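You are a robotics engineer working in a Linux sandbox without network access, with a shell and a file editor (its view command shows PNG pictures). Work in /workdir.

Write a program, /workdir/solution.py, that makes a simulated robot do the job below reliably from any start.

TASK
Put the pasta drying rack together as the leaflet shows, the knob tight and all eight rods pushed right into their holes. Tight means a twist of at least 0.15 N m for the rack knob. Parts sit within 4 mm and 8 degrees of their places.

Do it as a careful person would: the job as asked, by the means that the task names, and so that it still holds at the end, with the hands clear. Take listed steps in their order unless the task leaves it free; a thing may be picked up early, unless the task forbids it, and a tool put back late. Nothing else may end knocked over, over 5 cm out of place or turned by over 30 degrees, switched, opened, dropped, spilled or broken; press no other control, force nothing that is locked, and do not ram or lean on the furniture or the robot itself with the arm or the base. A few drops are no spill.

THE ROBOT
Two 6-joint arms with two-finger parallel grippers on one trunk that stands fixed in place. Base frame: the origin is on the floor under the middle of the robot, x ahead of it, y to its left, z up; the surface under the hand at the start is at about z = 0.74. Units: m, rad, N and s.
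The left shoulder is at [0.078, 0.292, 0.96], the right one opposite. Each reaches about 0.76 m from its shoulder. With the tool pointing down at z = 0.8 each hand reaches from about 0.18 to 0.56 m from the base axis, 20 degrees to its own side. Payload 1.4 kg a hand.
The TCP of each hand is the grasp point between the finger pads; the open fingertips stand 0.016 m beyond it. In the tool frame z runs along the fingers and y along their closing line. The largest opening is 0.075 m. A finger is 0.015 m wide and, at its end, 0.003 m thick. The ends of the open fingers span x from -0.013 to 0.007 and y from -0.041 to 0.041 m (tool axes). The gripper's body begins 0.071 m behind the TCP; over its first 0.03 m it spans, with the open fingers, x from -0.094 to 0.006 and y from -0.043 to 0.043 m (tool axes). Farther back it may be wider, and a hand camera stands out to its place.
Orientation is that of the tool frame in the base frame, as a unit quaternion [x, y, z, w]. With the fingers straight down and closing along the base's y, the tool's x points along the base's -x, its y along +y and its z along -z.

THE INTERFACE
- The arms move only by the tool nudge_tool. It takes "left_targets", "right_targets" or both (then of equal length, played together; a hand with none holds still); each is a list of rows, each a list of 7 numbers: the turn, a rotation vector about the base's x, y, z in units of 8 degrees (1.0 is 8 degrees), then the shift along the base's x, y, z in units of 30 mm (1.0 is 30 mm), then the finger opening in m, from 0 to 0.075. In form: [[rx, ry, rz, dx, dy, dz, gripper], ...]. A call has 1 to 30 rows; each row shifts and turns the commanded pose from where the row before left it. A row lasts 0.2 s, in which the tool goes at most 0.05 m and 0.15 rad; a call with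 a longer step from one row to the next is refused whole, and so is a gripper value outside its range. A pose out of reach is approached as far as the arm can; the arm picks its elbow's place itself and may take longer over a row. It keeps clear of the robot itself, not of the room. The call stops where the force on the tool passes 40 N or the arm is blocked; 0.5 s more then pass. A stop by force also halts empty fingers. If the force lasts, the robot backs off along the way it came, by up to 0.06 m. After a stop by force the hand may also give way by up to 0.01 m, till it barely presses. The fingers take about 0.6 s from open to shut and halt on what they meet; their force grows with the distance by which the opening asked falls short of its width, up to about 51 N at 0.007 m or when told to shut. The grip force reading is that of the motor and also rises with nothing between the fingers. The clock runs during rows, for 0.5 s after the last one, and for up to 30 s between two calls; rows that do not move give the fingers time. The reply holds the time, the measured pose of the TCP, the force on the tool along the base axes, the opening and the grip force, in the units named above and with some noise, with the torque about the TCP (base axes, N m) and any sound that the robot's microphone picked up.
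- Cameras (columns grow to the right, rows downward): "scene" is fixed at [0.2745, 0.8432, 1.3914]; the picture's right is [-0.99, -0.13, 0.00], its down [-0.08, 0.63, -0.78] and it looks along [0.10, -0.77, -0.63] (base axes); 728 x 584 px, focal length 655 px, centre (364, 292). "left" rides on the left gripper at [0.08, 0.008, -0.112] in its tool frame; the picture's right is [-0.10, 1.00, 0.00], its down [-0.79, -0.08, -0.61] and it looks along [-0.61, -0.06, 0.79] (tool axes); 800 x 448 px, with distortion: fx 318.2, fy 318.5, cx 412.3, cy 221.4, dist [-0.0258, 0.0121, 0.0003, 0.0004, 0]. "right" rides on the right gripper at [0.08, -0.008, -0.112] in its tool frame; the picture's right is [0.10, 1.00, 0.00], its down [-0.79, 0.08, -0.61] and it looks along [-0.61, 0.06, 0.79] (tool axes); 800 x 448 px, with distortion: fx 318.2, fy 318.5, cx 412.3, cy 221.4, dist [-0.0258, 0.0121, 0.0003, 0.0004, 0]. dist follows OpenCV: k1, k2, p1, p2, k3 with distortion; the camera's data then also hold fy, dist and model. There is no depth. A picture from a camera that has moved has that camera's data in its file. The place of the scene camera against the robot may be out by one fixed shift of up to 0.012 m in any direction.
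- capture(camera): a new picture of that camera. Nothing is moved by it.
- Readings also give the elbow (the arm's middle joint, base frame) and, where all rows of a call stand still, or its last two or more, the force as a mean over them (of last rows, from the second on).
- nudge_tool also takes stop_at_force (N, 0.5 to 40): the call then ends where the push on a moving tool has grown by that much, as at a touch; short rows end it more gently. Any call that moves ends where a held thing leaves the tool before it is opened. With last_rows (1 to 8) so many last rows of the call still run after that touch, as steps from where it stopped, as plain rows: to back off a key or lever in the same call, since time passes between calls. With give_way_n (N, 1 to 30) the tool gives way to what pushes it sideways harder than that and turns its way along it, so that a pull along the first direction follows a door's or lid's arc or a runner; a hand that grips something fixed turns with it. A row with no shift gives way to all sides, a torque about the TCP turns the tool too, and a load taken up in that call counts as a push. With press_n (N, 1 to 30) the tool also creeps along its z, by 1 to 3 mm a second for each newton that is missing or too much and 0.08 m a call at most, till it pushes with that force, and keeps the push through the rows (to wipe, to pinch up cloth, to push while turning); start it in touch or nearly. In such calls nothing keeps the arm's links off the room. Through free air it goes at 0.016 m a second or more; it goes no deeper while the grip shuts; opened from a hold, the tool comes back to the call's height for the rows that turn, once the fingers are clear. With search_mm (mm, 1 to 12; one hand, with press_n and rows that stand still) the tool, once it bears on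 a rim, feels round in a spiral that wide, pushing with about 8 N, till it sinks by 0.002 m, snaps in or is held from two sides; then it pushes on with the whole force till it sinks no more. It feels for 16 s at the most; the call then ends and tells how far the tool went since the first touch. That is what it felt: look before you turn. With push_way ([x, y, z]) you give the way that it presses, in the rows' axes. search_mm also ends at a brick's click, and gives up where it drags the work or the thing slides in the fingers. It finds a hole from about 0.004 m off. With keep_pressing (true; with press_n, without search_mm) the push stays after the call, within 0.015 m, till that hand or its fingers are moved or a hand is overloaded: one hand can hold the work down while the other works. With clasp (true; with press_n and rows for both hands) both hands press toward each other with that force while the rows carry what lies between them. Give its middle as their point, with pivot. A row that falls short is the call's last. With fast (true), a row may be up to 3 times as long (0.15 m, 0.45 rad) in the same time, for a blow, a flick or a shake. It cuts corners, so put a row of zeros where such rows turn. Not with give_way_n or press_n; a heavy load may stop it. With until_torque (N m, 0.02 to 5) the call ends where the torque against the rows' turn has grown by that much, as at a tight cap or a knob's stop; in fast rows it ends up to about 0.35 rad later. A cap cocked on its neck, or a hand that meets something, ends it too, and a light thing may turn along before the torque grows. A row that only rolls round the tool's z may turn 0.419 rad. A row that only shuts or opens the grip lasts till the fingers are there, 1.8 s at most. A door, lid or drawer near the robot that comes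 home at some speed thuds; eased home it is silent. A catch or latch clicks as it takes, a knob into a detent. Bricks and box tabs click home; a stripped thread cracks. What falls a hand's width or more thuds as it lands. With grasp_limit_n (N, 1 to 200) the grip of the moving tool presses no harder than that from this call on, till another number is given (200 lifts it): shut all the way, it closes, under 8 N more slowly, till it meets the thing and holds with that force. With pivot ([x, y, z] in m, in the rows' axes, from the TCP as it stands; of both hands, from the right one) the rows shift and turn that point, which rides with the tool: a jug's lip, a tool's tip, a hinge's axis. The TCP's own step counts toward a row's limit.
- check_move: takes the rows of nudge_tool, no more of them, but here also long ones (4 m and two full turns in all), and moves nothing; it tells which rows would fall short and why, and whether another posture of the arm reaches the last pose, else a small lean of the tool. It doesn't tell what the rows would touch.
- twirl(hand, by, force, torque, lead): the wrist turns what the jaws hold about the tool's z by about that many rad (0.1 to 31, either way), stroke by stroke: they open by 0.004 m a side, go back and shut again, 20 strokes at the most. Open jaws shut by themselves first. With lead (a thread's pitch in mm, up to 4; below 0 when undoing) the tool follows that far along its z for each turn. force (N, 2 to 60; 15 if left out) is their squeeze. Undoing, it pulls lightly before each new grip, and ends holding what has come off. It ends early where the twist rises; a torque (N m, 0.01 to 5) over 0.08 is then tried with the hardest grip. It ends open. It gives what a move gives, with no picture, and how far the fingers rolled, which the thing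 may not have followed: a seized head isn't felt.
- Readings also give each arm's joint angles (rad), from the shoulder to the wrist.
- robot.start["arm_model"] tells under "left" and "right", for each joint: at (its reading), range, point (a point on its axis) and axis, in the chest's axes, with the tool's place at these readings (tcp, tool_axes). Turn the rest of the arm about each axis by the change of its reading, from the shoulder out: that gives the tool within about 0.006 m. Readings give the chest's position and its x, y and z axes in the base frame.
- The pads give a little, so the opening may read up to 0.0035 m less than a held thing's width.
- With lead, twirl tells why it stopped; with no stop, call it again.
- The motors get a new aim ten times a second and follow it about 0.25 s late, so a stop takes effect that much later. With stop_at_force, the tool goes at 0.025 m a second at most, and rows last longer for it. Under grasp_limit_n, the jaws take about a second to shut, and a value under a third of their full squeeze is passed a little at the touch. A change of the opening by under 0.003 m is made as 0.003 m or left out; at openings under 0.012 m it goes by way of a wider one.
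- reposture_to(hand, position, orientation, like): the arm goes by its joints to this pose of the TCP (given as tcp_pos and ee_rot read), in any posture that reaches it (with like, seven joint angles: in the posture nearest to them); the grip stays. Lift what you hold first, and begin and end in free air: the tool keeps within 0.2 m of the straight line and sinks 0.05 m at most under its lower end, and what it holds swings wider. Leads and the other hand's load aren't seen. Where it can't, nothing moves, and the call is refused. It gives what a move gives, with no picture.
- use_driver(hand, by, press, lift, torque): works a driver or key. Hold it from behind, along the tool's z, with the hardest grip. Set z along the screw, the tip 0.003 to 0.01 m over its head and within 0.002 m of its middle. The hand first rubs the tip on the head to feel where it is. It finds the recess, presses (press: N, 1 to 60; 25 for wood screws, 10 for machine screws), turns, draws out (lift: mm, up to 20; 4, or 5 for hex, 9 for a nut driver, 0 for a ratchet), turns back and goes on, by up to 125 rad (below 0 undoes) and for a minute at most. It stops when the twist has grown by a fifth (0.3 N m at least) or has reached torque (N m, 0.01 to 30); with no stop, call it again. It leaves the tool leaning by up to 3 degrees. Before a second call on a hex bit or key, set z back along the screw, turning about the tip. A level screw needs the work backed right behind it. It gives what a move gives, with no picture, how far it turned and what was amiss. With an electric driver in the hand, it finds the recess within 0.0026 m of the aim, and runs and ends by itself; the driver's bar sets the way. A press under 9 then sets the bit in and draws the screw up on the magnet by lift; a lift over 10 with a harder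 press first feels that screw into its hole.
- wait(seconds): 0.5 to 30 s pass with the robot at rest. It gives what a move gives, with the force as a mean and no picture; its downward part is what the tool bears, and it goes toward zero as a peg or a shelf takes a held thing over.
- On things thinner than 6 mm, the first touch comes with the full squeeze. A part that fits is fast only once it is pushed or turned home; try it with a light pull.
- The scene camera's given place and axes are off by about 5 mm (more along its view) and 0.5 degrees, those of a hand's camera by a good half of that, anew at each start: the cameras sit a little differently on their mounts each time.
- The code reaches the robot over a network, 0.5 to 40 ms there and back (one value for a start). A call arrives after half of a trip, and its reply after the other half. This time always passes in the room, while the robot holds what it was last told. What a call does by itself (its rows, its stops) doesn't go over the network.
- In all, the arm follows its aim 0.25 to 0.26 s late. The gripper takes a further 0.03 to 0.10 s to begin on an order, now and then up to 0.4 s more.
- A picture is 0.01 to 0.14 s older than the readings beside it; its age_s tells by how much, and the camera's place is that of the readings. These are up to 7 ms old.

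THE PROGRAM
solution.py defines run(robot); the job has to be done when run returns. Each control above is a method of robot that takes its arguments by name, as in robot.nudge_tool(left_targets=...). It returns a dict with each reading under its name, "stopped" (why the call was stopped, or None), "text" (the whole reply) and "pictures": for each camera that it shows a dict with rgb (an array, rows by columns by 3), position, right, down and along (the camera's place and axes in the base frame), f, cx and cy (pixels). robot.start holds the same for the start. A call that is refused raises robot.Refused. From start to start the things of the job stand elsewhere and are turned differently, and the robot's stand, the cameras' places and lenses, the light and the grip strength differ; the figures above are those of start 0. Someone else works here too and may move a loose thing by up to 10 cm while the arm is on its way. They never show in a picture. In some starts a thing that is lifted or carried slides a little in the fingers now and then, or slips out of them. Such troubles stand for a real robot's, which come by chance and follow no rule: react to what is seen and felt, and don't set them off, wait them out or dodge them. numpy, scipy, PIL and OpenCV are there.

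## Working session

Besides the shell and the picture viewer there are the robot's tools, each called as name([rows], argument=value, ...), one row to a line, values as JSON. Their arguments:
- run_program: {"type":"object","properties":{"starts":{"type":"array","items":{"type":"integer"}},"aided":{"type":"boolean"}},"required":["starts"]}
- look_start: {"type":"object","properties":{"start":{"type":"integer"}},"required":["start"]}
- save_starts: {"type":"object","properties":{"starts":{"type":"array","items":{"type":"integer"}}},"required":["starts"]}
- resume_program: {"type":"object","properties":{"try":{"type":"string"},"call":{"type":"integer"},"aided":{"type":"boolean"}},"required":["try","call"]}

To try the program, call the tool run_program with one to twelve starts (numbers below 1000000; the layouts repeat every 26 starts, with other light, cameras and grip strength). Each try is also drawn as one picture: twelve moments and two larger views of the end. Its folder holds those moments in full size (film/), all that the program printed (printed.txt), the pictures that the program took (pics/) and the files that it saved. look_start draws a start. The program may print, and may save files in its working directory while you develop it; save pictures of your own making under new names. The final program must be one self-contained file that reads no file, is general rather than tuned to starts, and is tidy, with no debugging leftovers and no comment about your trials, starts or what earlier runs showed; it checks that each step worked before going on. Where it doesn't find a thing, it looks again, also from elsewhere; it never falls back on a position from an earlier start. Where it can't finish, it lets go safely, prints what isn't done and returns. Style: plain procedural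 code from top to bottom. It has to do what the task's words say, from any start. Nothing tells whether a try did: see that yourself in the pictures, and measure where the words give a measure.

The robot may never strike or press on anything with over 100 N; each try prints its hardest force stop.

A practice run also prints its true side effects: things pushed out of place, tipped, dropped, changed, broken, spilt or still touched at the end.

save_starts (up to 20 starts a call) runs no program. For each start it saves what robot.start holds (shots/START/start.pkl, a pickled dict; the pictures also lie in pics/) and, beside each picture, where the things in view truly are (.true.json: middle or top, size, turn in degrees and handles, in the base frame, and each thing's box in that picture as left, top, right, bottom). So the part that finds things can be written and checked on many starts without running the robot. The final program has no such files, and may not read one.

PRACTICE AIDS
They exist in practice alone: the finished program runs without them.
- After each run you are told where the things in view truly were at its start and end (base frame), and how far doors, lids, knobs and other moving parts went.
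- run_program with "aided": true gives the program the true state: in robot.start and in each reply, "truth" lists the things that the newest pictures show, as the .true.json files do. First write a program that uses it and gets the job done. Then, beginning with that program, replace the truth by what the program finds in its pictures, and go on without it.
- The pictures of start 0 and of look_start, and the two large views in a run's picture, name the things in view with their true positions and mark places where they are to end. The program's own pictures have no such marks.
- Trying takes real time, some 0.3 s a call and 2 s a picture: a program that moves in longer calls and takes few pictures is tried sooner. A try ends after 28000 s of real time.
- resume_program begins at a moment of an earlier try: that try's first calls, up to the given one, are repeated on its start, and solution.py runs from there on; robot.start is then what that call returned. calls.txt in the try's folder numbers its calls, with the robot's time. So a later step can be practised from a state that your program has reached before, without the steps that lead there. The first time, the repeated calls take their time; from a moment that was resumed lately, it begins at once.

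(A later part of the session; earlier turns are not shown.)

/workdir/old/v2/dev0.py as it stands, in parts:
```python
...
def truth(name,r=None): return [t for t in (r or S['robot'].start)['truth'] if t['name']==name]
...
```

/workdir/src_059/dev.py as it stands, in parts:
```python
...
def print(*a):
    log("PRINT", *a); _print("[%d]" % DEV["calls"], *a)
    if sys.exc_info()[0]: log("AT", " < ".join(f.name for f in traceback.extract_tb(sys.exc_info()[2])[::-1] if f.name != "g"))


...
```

```bash
cd /workdir/runs && awk -F'[][ ]' '$2>=30 && $2<=190' 059_start294/log.txt | grep -v "  move" | cut -c1-200; python3 - <<'E'
import json
last=None
for l in open('/workdir/runs/059_start294/truth.jsonl'):
    c,t=json.loads(l)
    for x in t:
        if x['name']=='white spacer':
            k=(tuple(x['centre']),x.get('yaw'))
            if k!=last: print(c,x['centre'],x.get('yaw'),x.get('size'))
            last=k
E
```

```text
[31 53s|198]   see right SP 0.95/1.7 RE 0.02/2.1 GR 0.93/1.9 LO 0.95/2.1 | 
[34 57s|201]   grip right 27.1
[36 59s|204]   see right SP 0.94/1.5 RE 0.02/0.5 GR 0.88/0.6 LO 0.98/0.8 | 
[36 59s|204] SET_DOWN SP [581.  -54.7 757. ] [0.  0.  4.3]
[38 61s|209]   see right SP 0.98/0.2 RE 0.01/0.8 LO 0.93/0.7 GR 0.97/0.9 | 
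[41 65s|214]   grip right 48.0
[43 67s|217]   see right SP 0.16/0.3 RE 0.01/0.2 LO 0.96/0.3 UP 0.95/0.5 | 
[43 67s|217] FORGET SP
[43 67s|217] PRINT Setback: the white spacer is not where it was
[43 67s|217] AT confirm < set_down < move_to < move_aside < next_step < next_step < work
[43 67s|217] GET_CLEAR
[44 67s|219]   see left LO 0.92/2.0 UP 0.95/1.5 PO 0.94/1.4 r1 0.87/1.9 r2 0.87/2.0 r3 0.87/2.0 r4 0.87/2.1 | 
[44 67s|219]   see left  | 
[44 67s|221]   enter SP [626.5 -80.4 757. ] [  0.    0.  100.5]
[44 67s|222]   see left SP 0.86/1.1 | 
[45 67s|226]   see right LO 0.97/0.3 UP 0.95/0.2 PO 0.89/0.2 RE 0.01/0.4 SP 0.05/0.4 GR 0.96/0.5 | 
[45 67s|226]   see right RE 0.01/0.0 SP 0.07/0.0 | 
[45 67s|234]   enter RE [588.6 -74.9 752. ] [ 0.   0.  23.7]
[45 67s|234]   see right RE 0.81/0.4 | 
[45 67s|234] STEP
[46 67s|237]   see scene LO 0.97/0.0 UP 0.93/0.1 PO 0.96/0.1 RE 0.61/0.0 GR 0.89/0.0 r1 0.92/0.1 r2 0.93/0.1 r3 0.87/0.1 r4 0.92/0.1 | 
[46 67s|237]   see scene RE 0.61/0.0 | 
[49 82s|246]   see left LO 0.93/1.1 UP 0.95/1.0 PO 0.91/1.0 GR 0.95/1.2 KN 0.97/1.3 r1 0.88/1.0 r2 0.79/1.0 r3 0.84/1.0 r4 0.77/0.9 r5 0.75/1.4 r6 0.75/1.4 r7 0.76/1.4 r8 0.81/1.4 | 
[49 82s|246]   see left  | 
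[50 82s|250]   see scene LO 0.97/0.1 UP 0.96/0.1 PO 0.96/0.1 RE 0.68/0.8 GR 0.96/0.1 KN 0.96/0.1 r1 0.90/0.1 r2 0.92/0.1 r3 0.91/0.1 r4 0.92/0.1 r5 0.89/0.1 r6 0.84/0.1 | 
[50 82s|250]   see scene  | 
[53 90s|256]   see right LO 0.95/0.3 UP 0.94/0.3 PO 0.91/0.4 RE 0.95/0.1 GR 0.89/0.2 r1 0.90/0.6 r2 0.87/0.6 r3 0.91/0.6 r4 0.89/0.6 r5 0.85/0.1 r6 0.84/0.1 r7 0.84/0.0 r8 0.87/0.0 | 
[53 90s|256]   see right  | 
[54 90s|262]   see scene LO 0.97/0.1 UP 0.89/0.1 PO 0.95/0.1 RE 0.69/0.1 GR 0.95/0.1 KN 0.96/0.1 r1 0.92/0.1 r2 0.93/0.1 r3 0.90/0.1 r4 0.92/0.1 r5 0.45/0.0 | 
[54 90s|262]   see scene r5 0.44/0.0 | 
[57 99s|272]   see left LO 0.88/0.3 UP 0.94/0.2 PO 0.91/0.2 RE 0.60/0.3 GR 0.88/0.4 r1 0.70/0.2 r2 0.66/0.2 r6 0.82/0.6 r7 0.84/0.6 r8 0.85/0.6 | 
[57 99s|272]   see left RE 0.61/0.0 | 
[58 99s|281]   see scene LO 0.96/0.0 UP 0.96/0.0 PO 0.95/0.0 RE 0.67/0.3 GR 0.95/0.0 r1 0.92/0.0 r2 0.93/0.0 r3 0.90/0.0 r4 0.92/0.0 r7 0.90/0.1 r8 0.90/0.0 | 
[58 99s|281]   see scene  | 
[61 108s|290]   see right LO 0.90/0.3 UP 0.97/0.4 PO 0.92/0.4 RE 0.85/0.3 GR 0.91/0.2 KN 0.96/0.2 r3 0.89/0.4 r4 0.93/0.4 r5 0.87/0.3 r6 0.86/0.2 r7 0.88/0.2 r8 0.86/0.2 | 
[61 108s|290]   see right  | 
[61 108s|294]   enter SP [627.3 -13.3 754. ] [ 59.1  75.2 -59.1]
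[61 108s|294]   see right SP 0.78/3.8 | 
[61 108s|297] MAKE_WAY SP
[61 108s|298] DRAW_IN SP right [-20.5  14.7   4. ] [-97.7  31.1 -39.5] 0.0 [-0.04 -0.   -0.  ]
[63 117s|304]   see right SP 0.35/0.4 RE 0.64/0.4 GR 0.93/0.5 LO 0.92/0.4 | 
[63 117s|304] FORGET SP
[63 117s|304] PRINT Setback: the white spacer is not where it was
[63 117s|304] AT confirm < reach_for < draw_in < make_way < next_step < next_step < work
[63 117s|304] GET_CLEAR
[64 117s|306]   see left LO 0.91/1.2 UP 0.95/0.8 PO 0.94/0.8 RE 0.73/1.3 GR 0.92/1.4 r1 0.86/0.8 r2 0.88/0.7 r3 0.87/0.7 r4 0.88/0.6 | 
[64 117s|306]   see left  | 
[64 117s|309]   enter SP [635.5 -93.8 754. ] [-12.3  89.4  12.3]
[64 117s|309]   see left SP 0.84/0.6 | 
[65 117s|314]   see right LO 0.90/0.1 UP 0.97/0.2 PO 0.93/0.2 RE 0.62/0.0 SP 0.02/0.1 GR 0.91/0.1 | 
[65 117s|314]   see right RE 0.62/0.0 SP 0.02/0.0 | 
[65 117s|320] STEP
[66 117s|323]   see scene LO 0.96/0.1 UP 0.92/0.0 PO 0.95/0.1 RE 0.71/0.3 SP 0.16/0.1 GR 0.91/0.0 r1 0.94/0.1 r2 0.93/0.1 r3 0.90/0.1 r4 0.92/0.0 r5 0.76/0.0 | 
[66 117s|323]   see scene SP 0.16/0.0 | 
[66 117s|325] PICK LO 
[66 117s|325] TAKE_HOLD right LO [-42.   0.   6.] [  0. 145.   0.]
[68 129s|330]   see right LO 0.98/0.2 RE 0.82/0.3 UP 0.93/0.4 SP 0.03/0.4 | 
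[72 134s|334]   grip right 39.6
[74 136s|337]   see right LO 0.90/0.7 RE 0.75/0.3 UP 0.97/0.2 SP 0.04/0.3 | 
[74 136s|337] STEP
[75 136s|339]   see scene UP 0.92/0.0 PO 0.95/0.1 r1 0.92/0.1 r2 0.94/0.1 r3 0.91/0.1 r4 0.92/0.0 | 
[75 136s|339]   see scene  | 
[75 136s|339] SET_DOWN LO [430.  -0. 754.] [ 0.  0. 45.]
[77 139s|345]   see right LO 0.96/0.0 RE 0.87/0.1 SP 0.08/0.3 GR 0.95/0.3 | 
[80 143s|349]   grip right 59.5
[82 144s|352]   see right LO 0.93/0.6 RE 0.88/0.9 GR 0.92/1.0 SP 0.03/1.0 | 
[82 144s|352] JOIN_RACK LO
[82 144s|352] STEP
[83 144s|355]   see scene LO 0.95/0.1 UP 0.92/0.0 PO 0.95/0.0 RE 0.70/0.0 SP 0.16/0.0 GR 0.96/0.0 KN 0.96/0.0 r1 0.92/0.0 r2 0.94/0.0 r3 0.90/0.0 r4 0.91/0.0 r5 0.84/0.1 | 
[83 144s|355]   see scene SP 0.20/0.0 | 
[83 144s|356]   seated ('UP', np.False_, [168.5, -0.1, 36.9])
[83 144s|357] PICK UP 
[84 151s|360] TAKE_HOLD left UP [-42.    0.    6.6] [  0. 159.   0.]
[86 153s|363]   see left UP 0.97/0.3 PO 0.90/0.3 LO 0.92/0.7 r4 0.91/0.3 | 
[90 159s|367]   grip left 39.6
[92 160s|370]   see left UP 0.97/0.6 PO 0.83/0.6 LO 0.91/0.6 r3 0.88/0.6 | 
[92 160s|370] STEP
[93 160s|372]   see scene LO 0.67/0.0 PO 0.96/0.1 RE 0.60/0.0 SP 0.24/0.0 GR 0.96/0.0 KN 0.96/0.0 r1 0.92/0.1 r2 0.92/0.1 r3 0.85/0.1 r4 0.92/0.1 | 
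[93 160s|372]   see scene RE 0.68/0.0 SP 0.86/27.3 | 
[93 160s|372] FIT_ON UP
[95 163s|376]   see left UP 0.96/0.2 LO 0.99/0.3 r8 0.84/0.6 GR 0.87/0.7 r7 0.78/0.6 | UP [-0.2  3.2 35.3] [-0.1 -0.1  0.4]
[97 168s|384]   see right UP 0.93/1.2 LO 0.98/1.8 RE 0.77/1.6 SP 0.04/1.5 r1 0.84/2.0 | UP [ 0.6  2.4 35.2] [ 0.  -0.1  0.5]
[98 168s|386]   see left UP 0.97/0.1 LO 0.99/0.1 r8 0.85/0.1 GR 0.85/0.1 r7 0.80/0.1 | UP [ 0.5  2.4 35.2] [ 0.  -0.1  0.4]
[100 170s|390]   see right UP 0.98/0.2 LO 0.95/0.1 RE 0.76/0.2 SP 0.04/0.1 PO 0.93/0.2 | UP [ 0.2  0.6 18.2] [ 0.  -0.   0.1]
[101 170s|392]   see left UP 0.97/0.1 LO 0.99/1.6 RE 0.88/2.2 r8 0.80/2.1 GR 0.89/2.4 | UP [-0.5  1.4 17.3] [ 0.1  0.1 -0. ]
[105 173s|396]   see right UP 0.98/0.5 LO 0.95/0.0 RE 0.77/0.1 SP 0.05/0.1 PO 0.87/0.1 | UP [ 0.8 -0.9 15.8] [-0.2 -0.2 -0.1]
[106 173s|397]   see left UP 0.96/0.3 LO 0.99/0.4 RE 0.82/0.6 r8 0.78/0.5 GR 0.85/0.7 | UP [ 0.8 -1.2 15.9] [-0.2 -0.2 -0.1]
[110 176s|402]   see right UP 0.98/0.2 LO 0.96/0.1 RE 0.76/0.0 SP 0.05/0.1 PO 0.88/0.1 | UP [ 0.5 -0.7 15.7] [-0.  -0.1 -0. ]
[111 176s|404]   see left UP 0.97/0.1 LO 0.99/0.1 RE 0.90/0.2 r8 0.80/0.2 GR 0.86/0.2 | UP [ 0.4 -0.9 15.7] [-0.  -0.1 -0.1]
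[116 182s|410]   grip left 59.5
[118 183s|414]   see right UP 0.98/0.6 LO 0.98/0.4 RE 0.78/0.1 SP 0.04/0.0 PO 0.95/0.1 | 
[119 183s|416]   see left UP 0.98/0.6 LO 0.99/0.8 RE 0.94/0.8 SP 0.16/0.8 r8 0.81/0.8 | 
[119 183s|416]   seated ('UP', np.True_, [0.4, -0.1, 0.2])
[119 183s|416] JOIN_RACK UP
[119 183s|416] STEP
[120 183s|418]   see scene LO 0.95/0.1 UP 0.98/0.2 PO 0.96/0.0 RE 0.78/0.1 SP 0.91/0.6 GR 0.96/0.0 KN 0.96/0.0 r1 0.92/0.0 r2 0.93/0.0 r3 0.86/0.0 r4 0.91/0.0 r5 0.87/0.0 | 
[120 183s|418]   see scene  | 
[120 183s|418]   seated ('PO', np.False_, [251.8, -122.8, 94.0])
[120 183s|419] PICK PO 
[121 190s|422] TAKE_HOLD left PO [ -7.   0. -12.] [ 0. 85.  0.]
[123 192s|424]   see left PO 0.95/0.8 r2 0.90/1.3 r1 0.86/1.3 LO 0.97/1.4 | 
[126 196s|430]   grip left 25.4
[128 197s|433]   see left PO 0.93/0.6 r2 0.88/0.5 r1 0.89/0.5 LO 0.92/0.9 | 
[128 197s|433] SET_DOWN PO [459.4 233.8 753. ] [ 26.2  87.2 -26.2]
[130 199s|438]   see left PO 0.90/0.1 r3 0.86/0.3 r2 0.89/0.3 r1 0.74/0.4 | 
[133 203s|443]   grip left 46.3
[135 204s|445]   see left PO 0.94/1.8 r3 0.80/0.3 r2 0.81/0.2 r1 0.76/0.2 | 
[135 204s|446] STEP
[136 204s|447]   see scene LO 0.96/0.1 UP 0.97/0.1 PO 0.93/0.1 r1 0.92/0.1 r2 0.92/0.1 r3 0.92/0.1 r4 0.92/0.1 | 
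[136 204s|447]   see scene  | 
[136 204s|447]   seated ('PO', np.False_, [235.0, -122.7, 90.2])
[136 204s|447] PICK PO 
[136 204s|447] TAKE_HOLD left PO [ -7.3   0.  -12. ] [  0. 100.   0.]
[138 206s|450]   see left PO 0.94/1.6 r3 0.87/1.5 r2 0.88/1.5 r1 0.84/1.5 | 
[143 212s|454]   grip left 25.4
[145 214s|457]   see left PO 0.91/0.4 r3 0.90/0.4 r2 0.90/0.5 r1 0.83/0.5 | 
[145 214s|457] STEP
[146 214s|459]   see scene LO 0.93/0.0 UP 0.96/0.0 r1 0.91/0.0 r2 0.92/0.0 r3 0.91/0.0 r4 0.92/0.0 | 
[146 214s|459]   see scene  | 
[146 214s|459] FIT_ON PO
[148 220s|467]   see left PO 0.95/0.1 r6 0.91/1.5 r5 0.93/1.7 KN 0.94/2.0 | PO [ 1.   2.2 40.3] [0.5 0.6 0.6]
[150 224s|473]   see right PO 0.91/1.7 LO 0.98/0.3 UP 0.98/0.4 RE 0.86/0.4 GR 0.96/0.4 SP 0.05/0.4 | PO [ 1.6  1.3 41.2] [0.7 0.8 0.2]
[151 224s|475]   see left PO 0.96/0.1 r6 0.92/0.1 r5 0.93/0.1 KN 0.95/0.1 | PO [ 1.6  1.3 41.1] [0.6 0.7 0.2]
[153 226s|479]   see right PO 0.94/0.1 LO 0.97/0.1 UP 0.98/0.1 RE 0.85/0.0 GR 0.96/0.1 SP 0.06/0.1 | PO [-1.3 -0.4 28.9] [ 0.4  0.5 -0.1]
[154 226s|481]   see left PO 0.91/0.2 r8 0.92/0.6 r7 0.80/0.8 r6 0.75/0.7 | PO [-1.2 -0.1 28.7] [ 0.4  0.5 -0.1]
[158 229s|487]   see right PO 0.95/0.1 LO 0.98/0.1 UP 0.99/0.1 RE 0.86/0.1 GR 0.96/0.1 SP 0.06/0.1 | PO [-0.1  0.2 30. ] [0.  0.1 0.2]
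[159 229s|490]   see left PO 0.95/0.0 r8 0.88/0.4 r7 0.88/0.5 r6 0.81/0.5 | PO [-0.   0.4 29.9] [0.1 0.1 0.2]
[163 232s|495]   see right PO 0.94/0.3 LO 0.97/0.1 UP 0.98/0.1 RE 0.86/0.1 GR 0.97/0.1 SP 0.05/0.1 | PO [-0.   0.6 31.2] [-0.2 -0.2  0.3]
[164 232s|496]   see left PO 0.87/0.1 r7 0.92/0.0 r6 0.93/0.0 r5 0.93/0.1 | PO [-0.1  0.7 31.2] [-0.2 -0.2  0.3]
[166 236s|502]   see right PO 0.92/0.8 LO 0.97/1.1 UP 0.95/1.1 r1 0.96/0.8 r2 0.94/0.7 r3 0.84/0.7 | PO [ 0.4  0.5 31.2] [-0.3 -0.2  0.5]
[167 236s|504]   see left PO 0.87/0.2 r7 0.92/0.1 r6 0.92/0.1 r5 0.93/0.1 | PO [ 0.3  0.5 31. ] [-0.3 -0.3  0.5]
[169 237s|506]   see right PO 0.88/0.2 LO 0.97/0.1 UP 0.96/0.1 r1 0.93/0.1 r2 0.94/0.1 r3 0.84/0.1 | PO [ 0.2  0.4 30.1] [-0.3  0.   0.6]
[170 237s|508]   see left PO 0.94/0.1 r8 0.88/0.1 r7 0.92/0.1 r6 0.85/0.2 | PO [ 0.1  0.5 30. ] [-0.3 -0.   0.6]
[176 245s|518]   grip left 46.3
[178 247s|520]   see right PO 0.83/1.2 LO 0.97/1.5 UP 0.94/1.5 r1 0.93/0.1 r2 0.91/0.1 r3 0.80/0.1 | 
[179 247s|522]   see left PO 0.84/0.9 r8 0.71/0.6 r7 0.90/0.6 r6 0.90/0.6 | 
[179 247s|522]   seated ('PO', np.True_, [0.1, 0.4, 0.1])
[179 247s|522] JOIN_RACK PO
[179 247s|522] STEP
[180 247s|523]   see scene LO 0.95/0.1 UP 0.97/0.1 PO 0.95/0.0 RE 0.78/0.0 SP 0.91/0.3 GR 0.96/0.0 KN 0.96/0.0 r1 0.92/0.0 r2 0.92/0.0 r3 0.89/0.0 r4 0.92/0.0 r7 0.88/0.0 r8 0.91/0.0 | 
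[180 247s|523]   see scene  | 
[180 247s|523]   seated ('RE', np.False_, [175.5, -177.7, 22.6])
[180 247s|523] PICK RE 
[181 253s|527] TAKE_HOLD right RE [0.  0.  6.7] [  0. 132.   0.]
[183 257s|532]   see right RE 0.80/1.0 UP 0.93/1.0 LO 0.96/1.0 SP 0.05/1.2 | 
[187 262s|538]   grip right 58.6
[189 264s|541]   see right RE 0.94/1.6 UP 0.92/1.3 LO 0.96/1.3 SP 0.02/1.4 | 
[189 264s|541] STEP
[190 264s|543]   see scene LO 0.96/0.0 SP 0.24/0.0 GR 0.82/0.0 r1 0.91/0.0 r2 0.92/0.0 r3 0.89/0.0 r4 0.93/0.0 | 
[190 264s|543]   see scene SP 0.31/0.0 | 
[190 264s|546] FIT_ON RE
1 [0.49, -0.067, 0.757] -55.0 [0.028, 0.028, 0.034]
36 [0.491, -0.066, 0.79] -55.0 [0.028, 0.028, 0.034]
38 [0.572, -0.06, 0.794] -85.0 [0.028, 0.028, 0.034]
43 [0.588, -0.052, 0.781] -86.0 [0.028, 0.028, 0.034]
189 [0.594, -0.056, 0.811] -98.0 [0.028, 0.028, 0.034]
192 [0.426, 0.021, 1.066] -75.0 [0.028, 0.028, 0.034]
197 [0.429, 0.023, 1.048] -76.0 [0.028, 0.028, 0.034]
201 [0.428, 0.023, 1.043] -76.0 [0.028, 0.028, 0.034]
212 [0.427, 0.023, 0.959] -77.0 [0.028, 0.028, 0.034]
```

View /workdir/runs/059_start294/film.png

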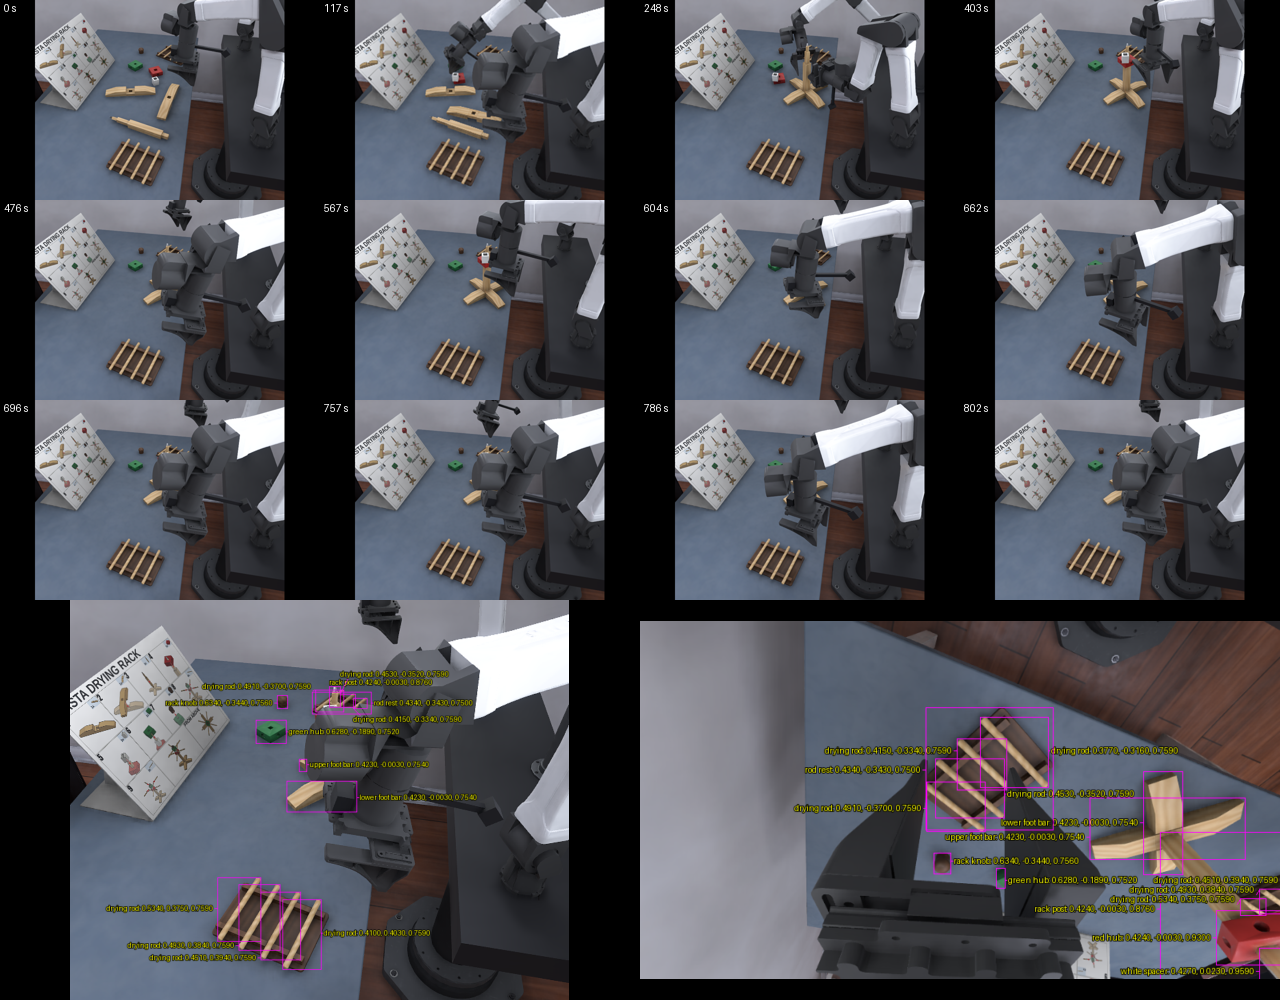

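```bash
cd /workdir && cat src/handling.py
```

```text
# ---------------------------------------------------------------- choosing how to hold a part and where to put it

STACK = [LOWER, UPPER, POST, RED, SPACER, GREEN, KNOB]
WIDTH = {LOWER: 0.04, UPPER: 0.04, POST: 0.026, RED: 0.0586, GREEN: 0.0586, SPACER: 0.028, KNOB: 0.031, **dict.fromkeys(RODS, 0.01)}
SEAT = {UPPER: (LOWER, pose(R=rz(np.pi / 2))), POST: (UPPER, pose([0, 0, 0.014 - POST_SHOULDER])),
        RED: (POST, pose([0, 0, POST_COLLAR + 0.012])), SPACER: (POST, pose([0, 0, POST_COLLAR + 0.041])),
        GREEN: (POST, pose([0, 0, POST_COLLAR + 0.07], rz(np.pi / 4))), KNOB: (POST, pose([0, 0, POST_COLLAR + 0.098]))}
HOVER = {LOWER: 0.035, UPPER: 0.034, POST: 0.046, RED: 0.111, SPACER: 0.087, GREEN: 0.053, KNOB: 0.029}
LIFT = 0.035 * UP
FOOT_RADIUS, HOLE_DEPTH, DIP = 0.122, 0.019, 0.007


@lru_cache(maxsize=None)
def symmetries(name):
    """The turns after which a part looks the same."""
    count = 2 if name in (LOWER, UPPER) else 36 if name in RODS + [KNOB] else 4
    turns = rz(2 * np.pi * np.arange(count) / count)
    return pose(R=np.vstack([turns, turns @ rx(np.pi)]) if name in RODS + [RED, SPACER, GREEN] else turns)


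def nearest_turn(name, T):
    """Of the poses in which a part looks as it does in T, the one nearest to how it lies."""
    poses, R = T @ symmetries(name), where(name)[:3, :3]
    T = poses[(poses[:, :3, :3] * R).sum((1, 2)).argmax()]
    return T @ pose(R=rz(yaw_of(T[:3, :3].T @ R))) if name in RODS + [KNOB] else T


def approach_opening(name):
    return min(OPEN, WIDTH[name] + 0.02)


@lru_cache(maxsize=None)
def grasps(name):
    """The tool's poses in a part's frame at which the part can be held, and their costs.

    A spot gives a point on the part as it lies, how far the TCP stays short of it, the tool's heading and a cost."""
    height, R = lying(name)[0][:2]
    if name in (LOWER, UPPER):
        spots = [(-0.042, 0, 0, 0, 0), (0.042, 0, 0, 0, 0), (-0.065, 0, 0, 0, 1), (-0.085, -0.002, 0.004, 0, 3)]
        leans, best = range(-14, 57, 7), 21
    elif name == POST:
        spots = [(x, 0, 0, heading, abs(x) * 12) for x in (-0.06, -0.03, -0.012, 0.005, 0.022) for heading in (0, np.pi)]
        leans, best = range(-30, 51, 5), -10
    elif name in RODS:
        spots = [(-0.023, 0, 0.008, 0, 0), (-0.023, 0, 0.011, 0, 0.4), (-0.023, 0.002, 0.013, 0, 1.5)]
        leans, best = range(0, 56, 5), 20
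    else:
        x, z = {SPACER: (-0.006, 0.006), KNOB: (0, 0.005)}.get(name, (-0.018, 0.003))
        spots = [(0, 0.003 * (name == KNOB), 0, 0, 0), (0.6 * x, 0.6 * z, 0.006, 0, 0.6), (x, z, 0.011, 0, 2)]
        leans, best = [*range(-50, -8, 14), *range(-8, 61, 4), *range(70, 150, 10)], 44
    found, balls = [], hand_balls(approach_opening(name))
    for (x, z, short, heading, cost), lean in product(spots, np.radians(leans)):
        G = backed(pose([x, 0, z], tool_axes(heading, lean)), short)
        tip = G[2, 3] - 0.016 * np.cos(lean) - 0.006 * abs(np.sin(lean))
        G = pose(R=R.T) @ shifted(G, max(0.0035 - height - tip, 0) * UP)
        if (box_distance(apply(G, balls[:, :3]), part_boxes(name, np.eye(4))) - balls[:, 3]).min() > 0.002:
            found.append((G, cost + min(((np.degrees(lean) - best) / (14 if name in RODS else 30)) ** 2, 5)))
    return tuple(np.array(column) for column in zip(*found))


def crowding(hand, Q, opening):
    """For each line of joint angles, the cost of passing close by the post and what it bears, which a touch could upset."""
    boxes = [box for name in WORLD["rack"][2:] + list(WORLD["holes"].values()) for box in part_boxes(name, where(name))]
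    centres, radii = arm_balls(hand, Q.reshape(-1, 6), opening)
    return 150 * np.maximum(0.03 - (box_distance(centres, boxes) - radii).reshape(len(Q), -1).min(1), 0)


def hold_costs(hand, opening, T, way, boxes, lenient=False):
    """The cost of holding something at each of the tool's poses: the hand comes or goes along its fingers, and moves with it along a way."""
    costs = np.full(T.shape[:-2], np.inf)
    usable = (T[..., 2, 2] < 0.4) & (solve_arm(hand, T)[1] > -0.25)
    if usable.any():
        T = T[usable]
        Q, room = joints_for(hand, np.stack([T, backed(T, 0.025), backed(T, 0.055), shifted(T, way / 2), shifted(T, way)], 1))
        room, gap = room.min(1), np.full(len(T), -1.0)
        inside = room > (0.018 if lenient else 0.035)
        if inside.any():
            gap[inside] = gaps(hand, Q[inside], opening, boxes).min(1)
        strain = 0.006 / np.maximum(room, 0.03) ** 2 + 0.3 * (Q[:, 0, 4] - np.pi / 2) ** 2 + 1.5 * T[:, 2, 1] ** 2
        on_table = inside & (T[:, 2, 3] < TABLE + 0.05) & (POST in WORLD["rack"])
        if on_table.any():
            strain[on_table] += crowding(hand, Q[on_table], opening)
        costs[usable] = np.where(gap > (-0.002 if lenient else 0.001), strain + 400 * np.maximum(0.003 - gap, 0), np.inf)
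    return costs


def grasp_costs(hand, name, poses, way, boxes, among=slice(None)):
    """For each grasp, the least cost of holding a part at one of the poses, and that pose."""
    costs = hold_costs(hand, approach_opening(name), poses[:, None] @ grasps(name)[0][among], way, boxes)
    return costs.min(0), poses[costs.argmin(0)]


def pick_costs(hand, name, boxes):
    """For each grasp, the cost of taking a part from where it lies, and its pose for that. Setbacks make the choice vary."""
    costs, poses = grasp_costs(hand, name, where(name) @ symmetries(name), way_out(name), boxes)
    return costs + grasps(name)[1] + WORLD["chance"].uniform(0, 0.7 * WORLD["failures"], len(costs)), poses


def can_take(name, boxes):
    return any(np.isfinite(pick_costs(hand, name, boxes)[0]).any() for hand in SIDE)


def loose():
    """The parts that lie about."""
    return [name for name in known() if not THINGS[name]["parent"] and name not in WORLD["rack"]]


def seat(name):
    """The pose in which a part belongs: on the part under it or, before that one is in place, over the site."""
    if name == LOWER:
        return WORLD["site"]
    under, T = SEAT[name]
    return (where(under) if under in WORLD["rack"] else seat(under)) @ T


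def hole_pose(hole, depth):
    """The pose of a rod whose tip is so deep in a hole; a hole is a hub and the number of its side."""
    hub, side = hole
    return where(hub) @ pose(R=rz(side * np.pi / 2)) @ pose([HUB_HALF - depth + ROD_HALF, 0, 0], ry(-np.pi / 2))


def way_out(name):
    """The straight move that takes a part clear of what it lies on or sits in."""
    T = where(name)
    if name in SEAT and WORLD["rack"]:
        off = T[:3, 3] - seat(name)[:3, 3]
        if np.hypot(off[0], off[1]) < 0.015 and abs(T[2, 2]) > 0.9:
            return max(HOVER[name] - off[2], 0.005) * UP
    if name in RODS and RED in WORLD["rack"] and T[2, 3] > TABLE + 0.12:
        off = (T[:3, 3] - where(RED)[:3, 3]) * [1, 1, 0]
        return np.clip(0.12 - np.linalg.norm(off), 0.005, 0.04) * unit(off)
    return LIFT


def spot_job(name, T):
    """A job names a part's goals, the way back from them, what stands about, and the hands that may do it."""
    return {"goals": T @ symmetries(name), "way": LIFT, "boxes": obstacles([name]), "hands": list(SIDE)}


def rod_job(name, hand, skip=()):
    """The job of taking a rod to the hand's next hole; the hand keeps to its side of the rack."""
    T = hole_pose(WORLD["pair"][hand], HOLE_DEPTH)
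    middle = pose(where(RED)[:3, 3] + 0.2 * UP, T[:3, :3]), np.array([0.25, 0.12, 0.022])
    return {"goals": T @ symmetries(name)[:36], "way": -0.044 * T[:3, 2], "boxes": obstacles([name, *skip]) + [middle], "hands": [hand]}


def job_of(name, skip=()):
    """The job of taking a part to where it belongs, among the things as they will stand by then."""
    if name in RODS:
        hands = [hand for hand, rod in WORLD["chosen"].items() if rod == name]
        return rod_job(name, hands[0], skip) if hands else dict(spot_job(name, where(name)), hands=[])
    before = [part for part in STACK[:STACK.index(name)] if part not in WORLD["rack"]]
    boxes = obstacles([name, *before, *skip]) + [box for part in before for box in part_boxes(part, seat(part))]
    return {"goals": seat(name) @ symmetries(name), "way": HOVER[name] * UP, "boxes": boxes, "hands": list(SIDE)}


def goal_costs(hand, name, job):
    return grasp_costs(hand, name, job["goals"], job["way"], job["boxes"])[0]


def tool_for(name, T):
    """The tool's pose at which the part that it holds lies at T."""
    return T @ inv(THINGS[name]["T"])


def held_cost(name, job):
    """The cost of taking a part to a goal as it is held, and that goal. Where the fingertips would touch down first, it is let go a little early."""
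    for early in (0, 0.008) if job["way"][2] > 0.01 else (0,):
        tools = shifted(tool_for(name, job["goals"]), early * UP)
        costs = hold_costs(carrier(name), approach_opening(name), tools, job["way"], job["boxes"], True) + 600 * early
        if np.isfinite(costs).any():
            break
    return costs.min() if carrier(name) in job["hands"] else np.inf, job["goals"][costs.argmin()]


def plan_transfer(name, job):
    """The best way to take a part from where it lies to a goal: the cost, the hand, the grasp and the part's pose for it."""
    plans = []
    for hand in job["hands"]:
        costs, poses = pick_costs(hand, name, job["boxes"])
        costs = costs + goal_costs(hand, name, job)
        plans.append((costs.min(), hand, grasps(name)[0][costs.argmin()], poses[costs.argmin()]))
    return min(plans, key=lambda plan: plan[0])


def foot_boxes(count=2):
    """The foot at its site, as a cross or, with more bars, as the circle in which it turns."""
    return [box for k in range(count) for box in part_boxes(LOWER, WORLD["site"] @ pose(R=rz(k * np.pi / count)))]


def clearance(name, poses, boxes):
    """How far a part at each of the poses would be from the boxes."""
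    balls = SHAPES[name]["balls"]
    return (box_distance(balls[:, :3] @ poses[..., :3, :3].swapaxes(-1, -2) + poses[..., None, :3, 3], boxes) - balls[:, 3]).min(-1)


def free_places(name, keep_off):
    """Poses in which a part could be put down clear of everything and of the rack's site, each with a cost, the best first."""
    edge, low, high = WORLD["table"]
    ways = lying(name)[name in RODS:] if name in RODS or abs(where(name)[2, 2]) < 0.8 else lying(name)[:1]
    chance, places = WORLD["chance"], []
    for number, (height, R, length, _, period) in enumerate(ways):
        spots = chance.uniform([max(edge + 0.03, 0.24), low, TABLE + height], [0.68, high, TABLE + height], (5000, 3))
        yaws = chance.uniform(0, period, len(spots))
        poses = pose(spots, rz(yaws) @ R)
        gap = clearance(name, poses, obstacles([name]) + foot_boxes(12 if name in RODS else 2) + keep_off)
        reach = length * np.abs(rz(yaws)[:, :2, 0])
        beyond = np.maximum(edge + reach[:, 0] - spots[:, 0], np.maximum(low - spots[:, 1], spots[:, 1] - high) + reach[:, 1])
        costs = 2 * np.linalg.norm(spots - where(name)[:3, 3], axis=1) + 40 * np.maximum(0.04 - gap, 0) + 30 * np.maximum(beyond + 0.02, 0)
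        places += [(costs[i] + 0.5 * number, poses[i]) for i in np.flatnonzero((gap > 0.014) & (beyond < 0.025))]
    return sorted(places, key=lambda place: place[0])


def plan_detour(name, job, keep_off=()):
    """The cost and the pose of a place on the table to which a part can be taken, and from which it can best be taken on to a goal."""
    def leg(T, ends, boxes):
        least = np.inf
        for hand, costs in ends.items():
            among = [i for i in np.argsort(costs)[:16] if np.isfinite(costs[i])]
            if among:
                least = min(least, (grasp_costs(hand, name, T @ symmetries(name), LIFT, boxes, among)[0] + costs[among]).min())
        return least

    boxes = obstacles([name])
    firsts = {hand: pick_costs(hand, name, boxes)[0] for hand in SIDE if not carrier(name)}
    lasts = {hand: np.minimum(goal_costs(hand, name, job), 15) + grasps(name)[1] for hand in job["hands"]}
    floor = min([costs.min() for costs in firsts.values()], default=0.0)
    best, places = (np.inf, None), free_places(name, list(keep_off))
    for cost, T in places[:60] + places[60::max(1, len(places) // 300)]:
        if cost + floor < best[0] - 0.7:
            cost += min(leg(T, lasts, job["boxes"]), 20)
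            if cost + floor < best[0]:
                cost += leg(T, firsts, boxes) if firsts else held_cost(name, spot_job(name, T))[0]
                best = min(best, (cost, T), key=lambda option: option[0])
    return best


def dipping_poses(point, turns):
    """The tool's poses in which the shut fingertips' lowest spot is at a point, for those turns that let the fingers rise steeply from there."""
    balls = hand_balls(0.0)
    centres = balls[:, :3] @ turns.swapaxes(1, 2)
    bottoms = centres[..., 2] - balls[:, 3]
    tips = centres[np.arange(len(turns)), bottoms.argmin(1)] - balls[0, 3] * UP
    return pose(point - tips, turns)[bottoms[:, balls[:, 2] < -0.01].min(1) > bottoms.min(1) + DIP]


def drawing_holds(name, ahead, back):
    """The holds by which a far part can be drawn back along a direction: a pinch, a fingertip behind it or a fingertip in its hole.

    Each gives the tool's poses, the opening, how far the tool sinks on the way, and a cost. The spacer tips over when drawn by its hole."""
    T, light, holds = where(name), name in (SPACER, KNOB), []
    top = np.append(T[:2, 3], 2 * T[2, 3] - TABLE)
    heading, lean, roll = np.radians(list(product((0, 20, -20, 40, -40), range(30, 71, 4), (0, 30, -30, 50, -50, 68, -68)))).T
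    turns = tool_axes(ahead + heading, lean, roll)
    holed = name in (RED, GREEN, SPACER) and abs(T[2, 2]) > 0.9
    if holed:
        holds.append((dipping_poses(top - DIP * UP, turns), 0.0, 0.016 * light, 16 * light))
    for x in (-0.06, 0.06) if name in (LOWER, UPPER) else (0,) if light or not holed else ():
        line = apply(T, [x, 0, 0]) - np.arange(0.01, 0.045, 0.002)[:, None] * back
        for point in line[box_distance(line, part_boxes(name, T)) > 0.007][:1]:
            holds.append((dipping_poses(np.append(point[:2], top[2] - DIP), turns), 0.0, 0.0, 8 * light))
    heading, lean = np.radians(list(product(range(-24, 25, 8), range(40, 71, 3)))).T
    turns = tool_axes(ahead + heading, lean)
    square = np.abs(turns[:, :, 1] @ T[:3, :3]).max(1) > 0.98
    for short in (0.008, 0.012, 0.016, 0.023) if light else ():
        poses = backed(pose(top - 0.012 * UP, turns), short)
        holds.append((poses[square & (name == SPACER) | (short < 0.02)], 0.06, 0.0, 250 * (short - 0.008)))
    return holds


def plan_drawing(name):
    """How a part that lies too far off to be taken can be drawn in: the cost, the hand, the tool's pose in the part's frame, its opening and the way."""
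    T, boxes, plans = where(name), obstacles([name]), [(np.inf,)]
    for hand, angle in product(SIDE, np.radians((0, 25, -25, 50, -50))):
        ahead = bearing(hand, T[:3, 3])
        back = -rz(ahead + angle)[:, 0]
        for (tools, opening, sink, extra), length in product(drawing_holds(name, ahead, back), (0.1, 0.07, 0.04)):
            way = length * back - sink * UP
            room = clearance(name, np.array([shifted(T, f * length * back) for f in (0.5, 1)]), boxes).min()
            costs = hold_costs(hand, opening, tools, way, boxes) + 2 * tools[:, 2, 2] + WORLD["chance"].uniform(0, 0.7 * WORLD["failures"], len(tools))
            if room > 0 and length > 4 * sink and np.isfinite(costs).any():
                cost = costs.min() + extra + 200 * max(0.012 - room, 0) + 25 * (0.1 - length * np.cos(angle))
                plans.append((cost, hand, inv(T) @ tools[costs.argmin()], opening, way))
    return min(plans, key=lambda plan: plan[0])


def in_the_way(name):
    """The nearest loose part without which a part could be taken, or drawn in, and brought to its goal."""
    for other in sorted(set(loose()) - {name}, key=lambda other: clearance(other, where(other), part_boxes(name, where(name))))[:5]:
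        job, thing = job_of(name, [other]), THINGS.pop(other)
        free = (any(np.isfinite(goal_costs(hand, name, job)).any() for hand in SIDE)
                and (can_take(name, obstacles([name])) or np.isfinite(plan_drawing(name)[0])))
        THINGS[other] = thing
        if free and can_take(other, obstacles([other])):
            return other
    raise Setback("no hand can get at the %s" % name)


# ---------------------------------------------------------------- taking, carrying and putting down

def confirm(hand, name):
    """Measures a part from close by; the knob on the post is as well placed by the hub under it."""
    on_post = name == KNOB and name in WORLD["rack"]
    loosen(name, [0.002, 0.002, 0, 0, 0, 0.02])
    scores = look(hand, [name] + [GREEN] * on_post)
    gone = scores[0] < ABSENT and (name in RODS or on_post and not WORLD["tight"])
    if gone or max(scores) < AGREES:
        if gone or name in loose():
            forget(name)
        raise Setback("the %s is not where it was" % name)


def reach_for(hand, name, G, opening):
    """Brings the tool along its fingers to the pose G in a part's frame, after a look at the part."""
    ARMS[hand]["opening"] = opening
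    travel(hand, backed(where(name) @ G, 0.055))
    confirm(hand, name)
    T = where(name) @ G
    go_straight(hand, backed(T, 0.02))
    go_straight(hand, T, 0.25)
    settle({hand: (T, np.zeros(3), allowing(0.0015, 0.0015, 0.02))})


def take_hold(hand, name, G):
    reach_for(hand, name, G, approach_opening(name))
    grip(hand, 0.0)
    if abs(ARMS[hand]["width"] - WIDTH[name] + 0.001) > 0.004:
        raise Setback("the fingers have missed the %s" % name)


def take_over(hand, name):
    """From now on a part moves with the hand, whose fingers have squared it."""
    hand_over(name, hand)
    loosen(name, [0.001, 0.002, 0.001, 0.02, 0.02, 0.03], tool_pose(hand))


def pick(name, job):
    """Takes a part in the way that suits a job best, and lifts it clear."""
    _, hand, G, T = plan_transfer(name, job)
    stand_back(OTHER[hand])
    relabel(name, T)
    way = way_out(name)
    take_hold(hand, name, G)
    take_over(hand, name)
    go_straight(hand, shifted(tool_pose(hand), way), 0.4, way[2] == LIFT[2])
    check_hold(name)


def slipped_out(name):
    return ARMS[carrier(name)]["width"] < 0.5 * WIDTH[name]


def check_hold(name, others=(), pic=None):
    """Measures how a part lies in the fingers, along with other things; returns how well those agree with the picture."""
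    hand = carrier(name)
    if slipped_out(name):
        forget(name)
        raise Setback("the %s has slipped out of the fingers" % name)
    loosen(name, [0.001, 0.0002, 0.001, 0.003, 0.01, 0.003], tool_pose(hand))
    pic, before = pic or picture(hand), THINGS[name]["T"]
    scores = compare(pic, [name, *others])
    if scores[0] < 0.75 and search_in_hand(pic, name, scores[0], before if name in RODS else THINGS[name]["T"]):
        scores = compare(pic, [name, *others])
    return scores[1:]


def search_in_hand(pic, name, score, held):
    """Looks for a part that may have slid or turned from the pose in which it was held; tells whether a clearly better pose was found."""
    tool, options = tool_pose(pic["camera"]), []
    angles = (0, 0.15, -0.15, 0.3, -0.3) + (0.47, -0.47, 0.65, -0.65) * int(score < ABSENT)
    for x, z, angle in [(0, 0, a) for a in angles] + [(0.006, 0, 0), (-0.006, 0, 0), (0, 0.006, 0)]:
        guess = tool @ pose([x, 0, z], ry(angle)) @ held
        agreed, T = try_place(pic, name, guess, [0.004, 0.0004, 0.004, 0.004, 0.07, 0.004], tool)
        options.append((agreed - 0.4 * np.linalg.norm(step_between(where(name), T)[3:]), agreed, T))
    best, agreed, T = max(options, key=lambda option: option[0])
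    found = best > score + 0.12 and agreed > AGREES or name in RODS and agreed > max(score + 0.07, 0.73)
    if found:
        THINGS[name]["T"] = inv(tool) @ T
        loosen(name, [0.002, 0.0002, 0.002, 0.003, 0.03, 0.003], tool)
    return found


def carry(name, job, others=()):
    """Takes a held part to the start of the way to its goal and checks the hold; returns the goal."""
    goal = held_cost(name, job)[1]
    travel(carrier(name), tool_for(name, shifted(goal, job["way"])))
    check_hold(name, others)
    if np.isinf(held_cost(name, dict(job, goals=goal[None]))[0]):
        raise Setback("the %s has slid too far in the fingers" % name)
    return goal


def let_go(name, parent=None):
    hand = carrier(name)
    grip(hand, approach_opening(name))
    hand_over(name, parent)
    back_off([hand], 0.055)


def set_down(name, T):
    """Puts a held part down on the table."""
    hand = carrier(name)
    stand_back(OTHER[hand])
    goal = carry(name, spot_job(name, T))
    go_straight(hand, tool_for(name, shifted(goal, 0.008 * UP)), 0.4)
    go_straight(hand, tool_for(name, shifted(goal, -0.001 * UP)), 0.2, False)
    let_go(name)
    put(name, goal, [0.005, 0.005, 0.0005 if name in RODS else 1e-4, 0.001, 0.001, 0.03])
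    confirm(hand, name)


def move_aside(name, keep_off=()):
    """Puts a part where it is out of the way and well placed for its turn."""
    T = plan_detour(name, job_of(name), keep_off)[1]
    if T is None:
        raise Setback("there is no place to put the %s down" % name)
    move_to(name, T)


def move_to(name, T):
    if not carrier(name):
        pick(name, spot_job(name, T))
    if np.isfinite(held_cost(name, spot_job(name, T))[0]):
        set_down(name, T)


def draw_in(name, hand, G, opening, way):
    """Draws a part along the table with the fingertips, which pinch it if they come open."""
    stand_back(OTHER[hand])
    push = {hand: np.array([0, 0, 0 if opening or name in (SPACER, KNOB) else -2.0, 0, 0, 0])}
    reach_for(hand, name, G if opening else pose((DIP + 0.004) * where(name)[2, :3]) @ G, opening)
    start = where(name)
    if opening:
        grip(hand, 0.0)
    else:
        follow({hand: straight_rows(hand, start @ G, 0.1)}, False, push)
    forget(name)
    follow({hand: straight_rows(hand, shifted(start @ G, way), 0.2)}, False, push)
    if opening:
        grip(hand, opening)
    else:
        go_straight(hand, shifted(start @ G, way * [1, 1, 0] + 0.025 * UP), 0.2, False)
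    back_off([hand], 0.07)
    search_missing(picture(hand), True)
    if name in THINGS and np.linalg.norm((where(name) - start)[:3, 3]) < 0.012:
        raise Setback("the %s has not come along" % name)


def make_way(name):
    """Draws in a part that cannot be taken where it lies, or moves another one that hinders it."""
    cost, *drawing = (np.inf,) if can_take(name, obstacles([name])) or name in RODS + [POST] else plan_drawing(name)
    if np.isfinite(cost):
        draw_in(name, *drawing)
    else:
        move_aside(in_the_way(name), part_boxes(name, where(name), 0.06) + part_boxes(name, job_of(name)["goals"][0], 0.05))


def fetch(name):
    """Does one step towards having a part in a hand that can take it to its goal."""
    job = job_of(name)
    if carrier(name):
        return move_aside(name)
    direct = plan_transfer(name, job)[0]
    cost, T = plan_detour(name, job) if direct > 5 else (np.inf, None)
    if min(direct, cost) > 40 or not any(np.isfinite(goal_costs(hand, name, job)).any() for hand in job["hands"]):
        make_way(name)
    elif cost + 2 < direct:
        move_to(name, T)
    else:
        pick(name, job)


def ready(name):
    """Whether a part is in a hand, in a known pose from which the hand can take it to its goal."""
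    return bool(carrier(name)) and "askew" not in THINGS[name] and np.isfinite(held_cost(name, job_of(name))[0])
```

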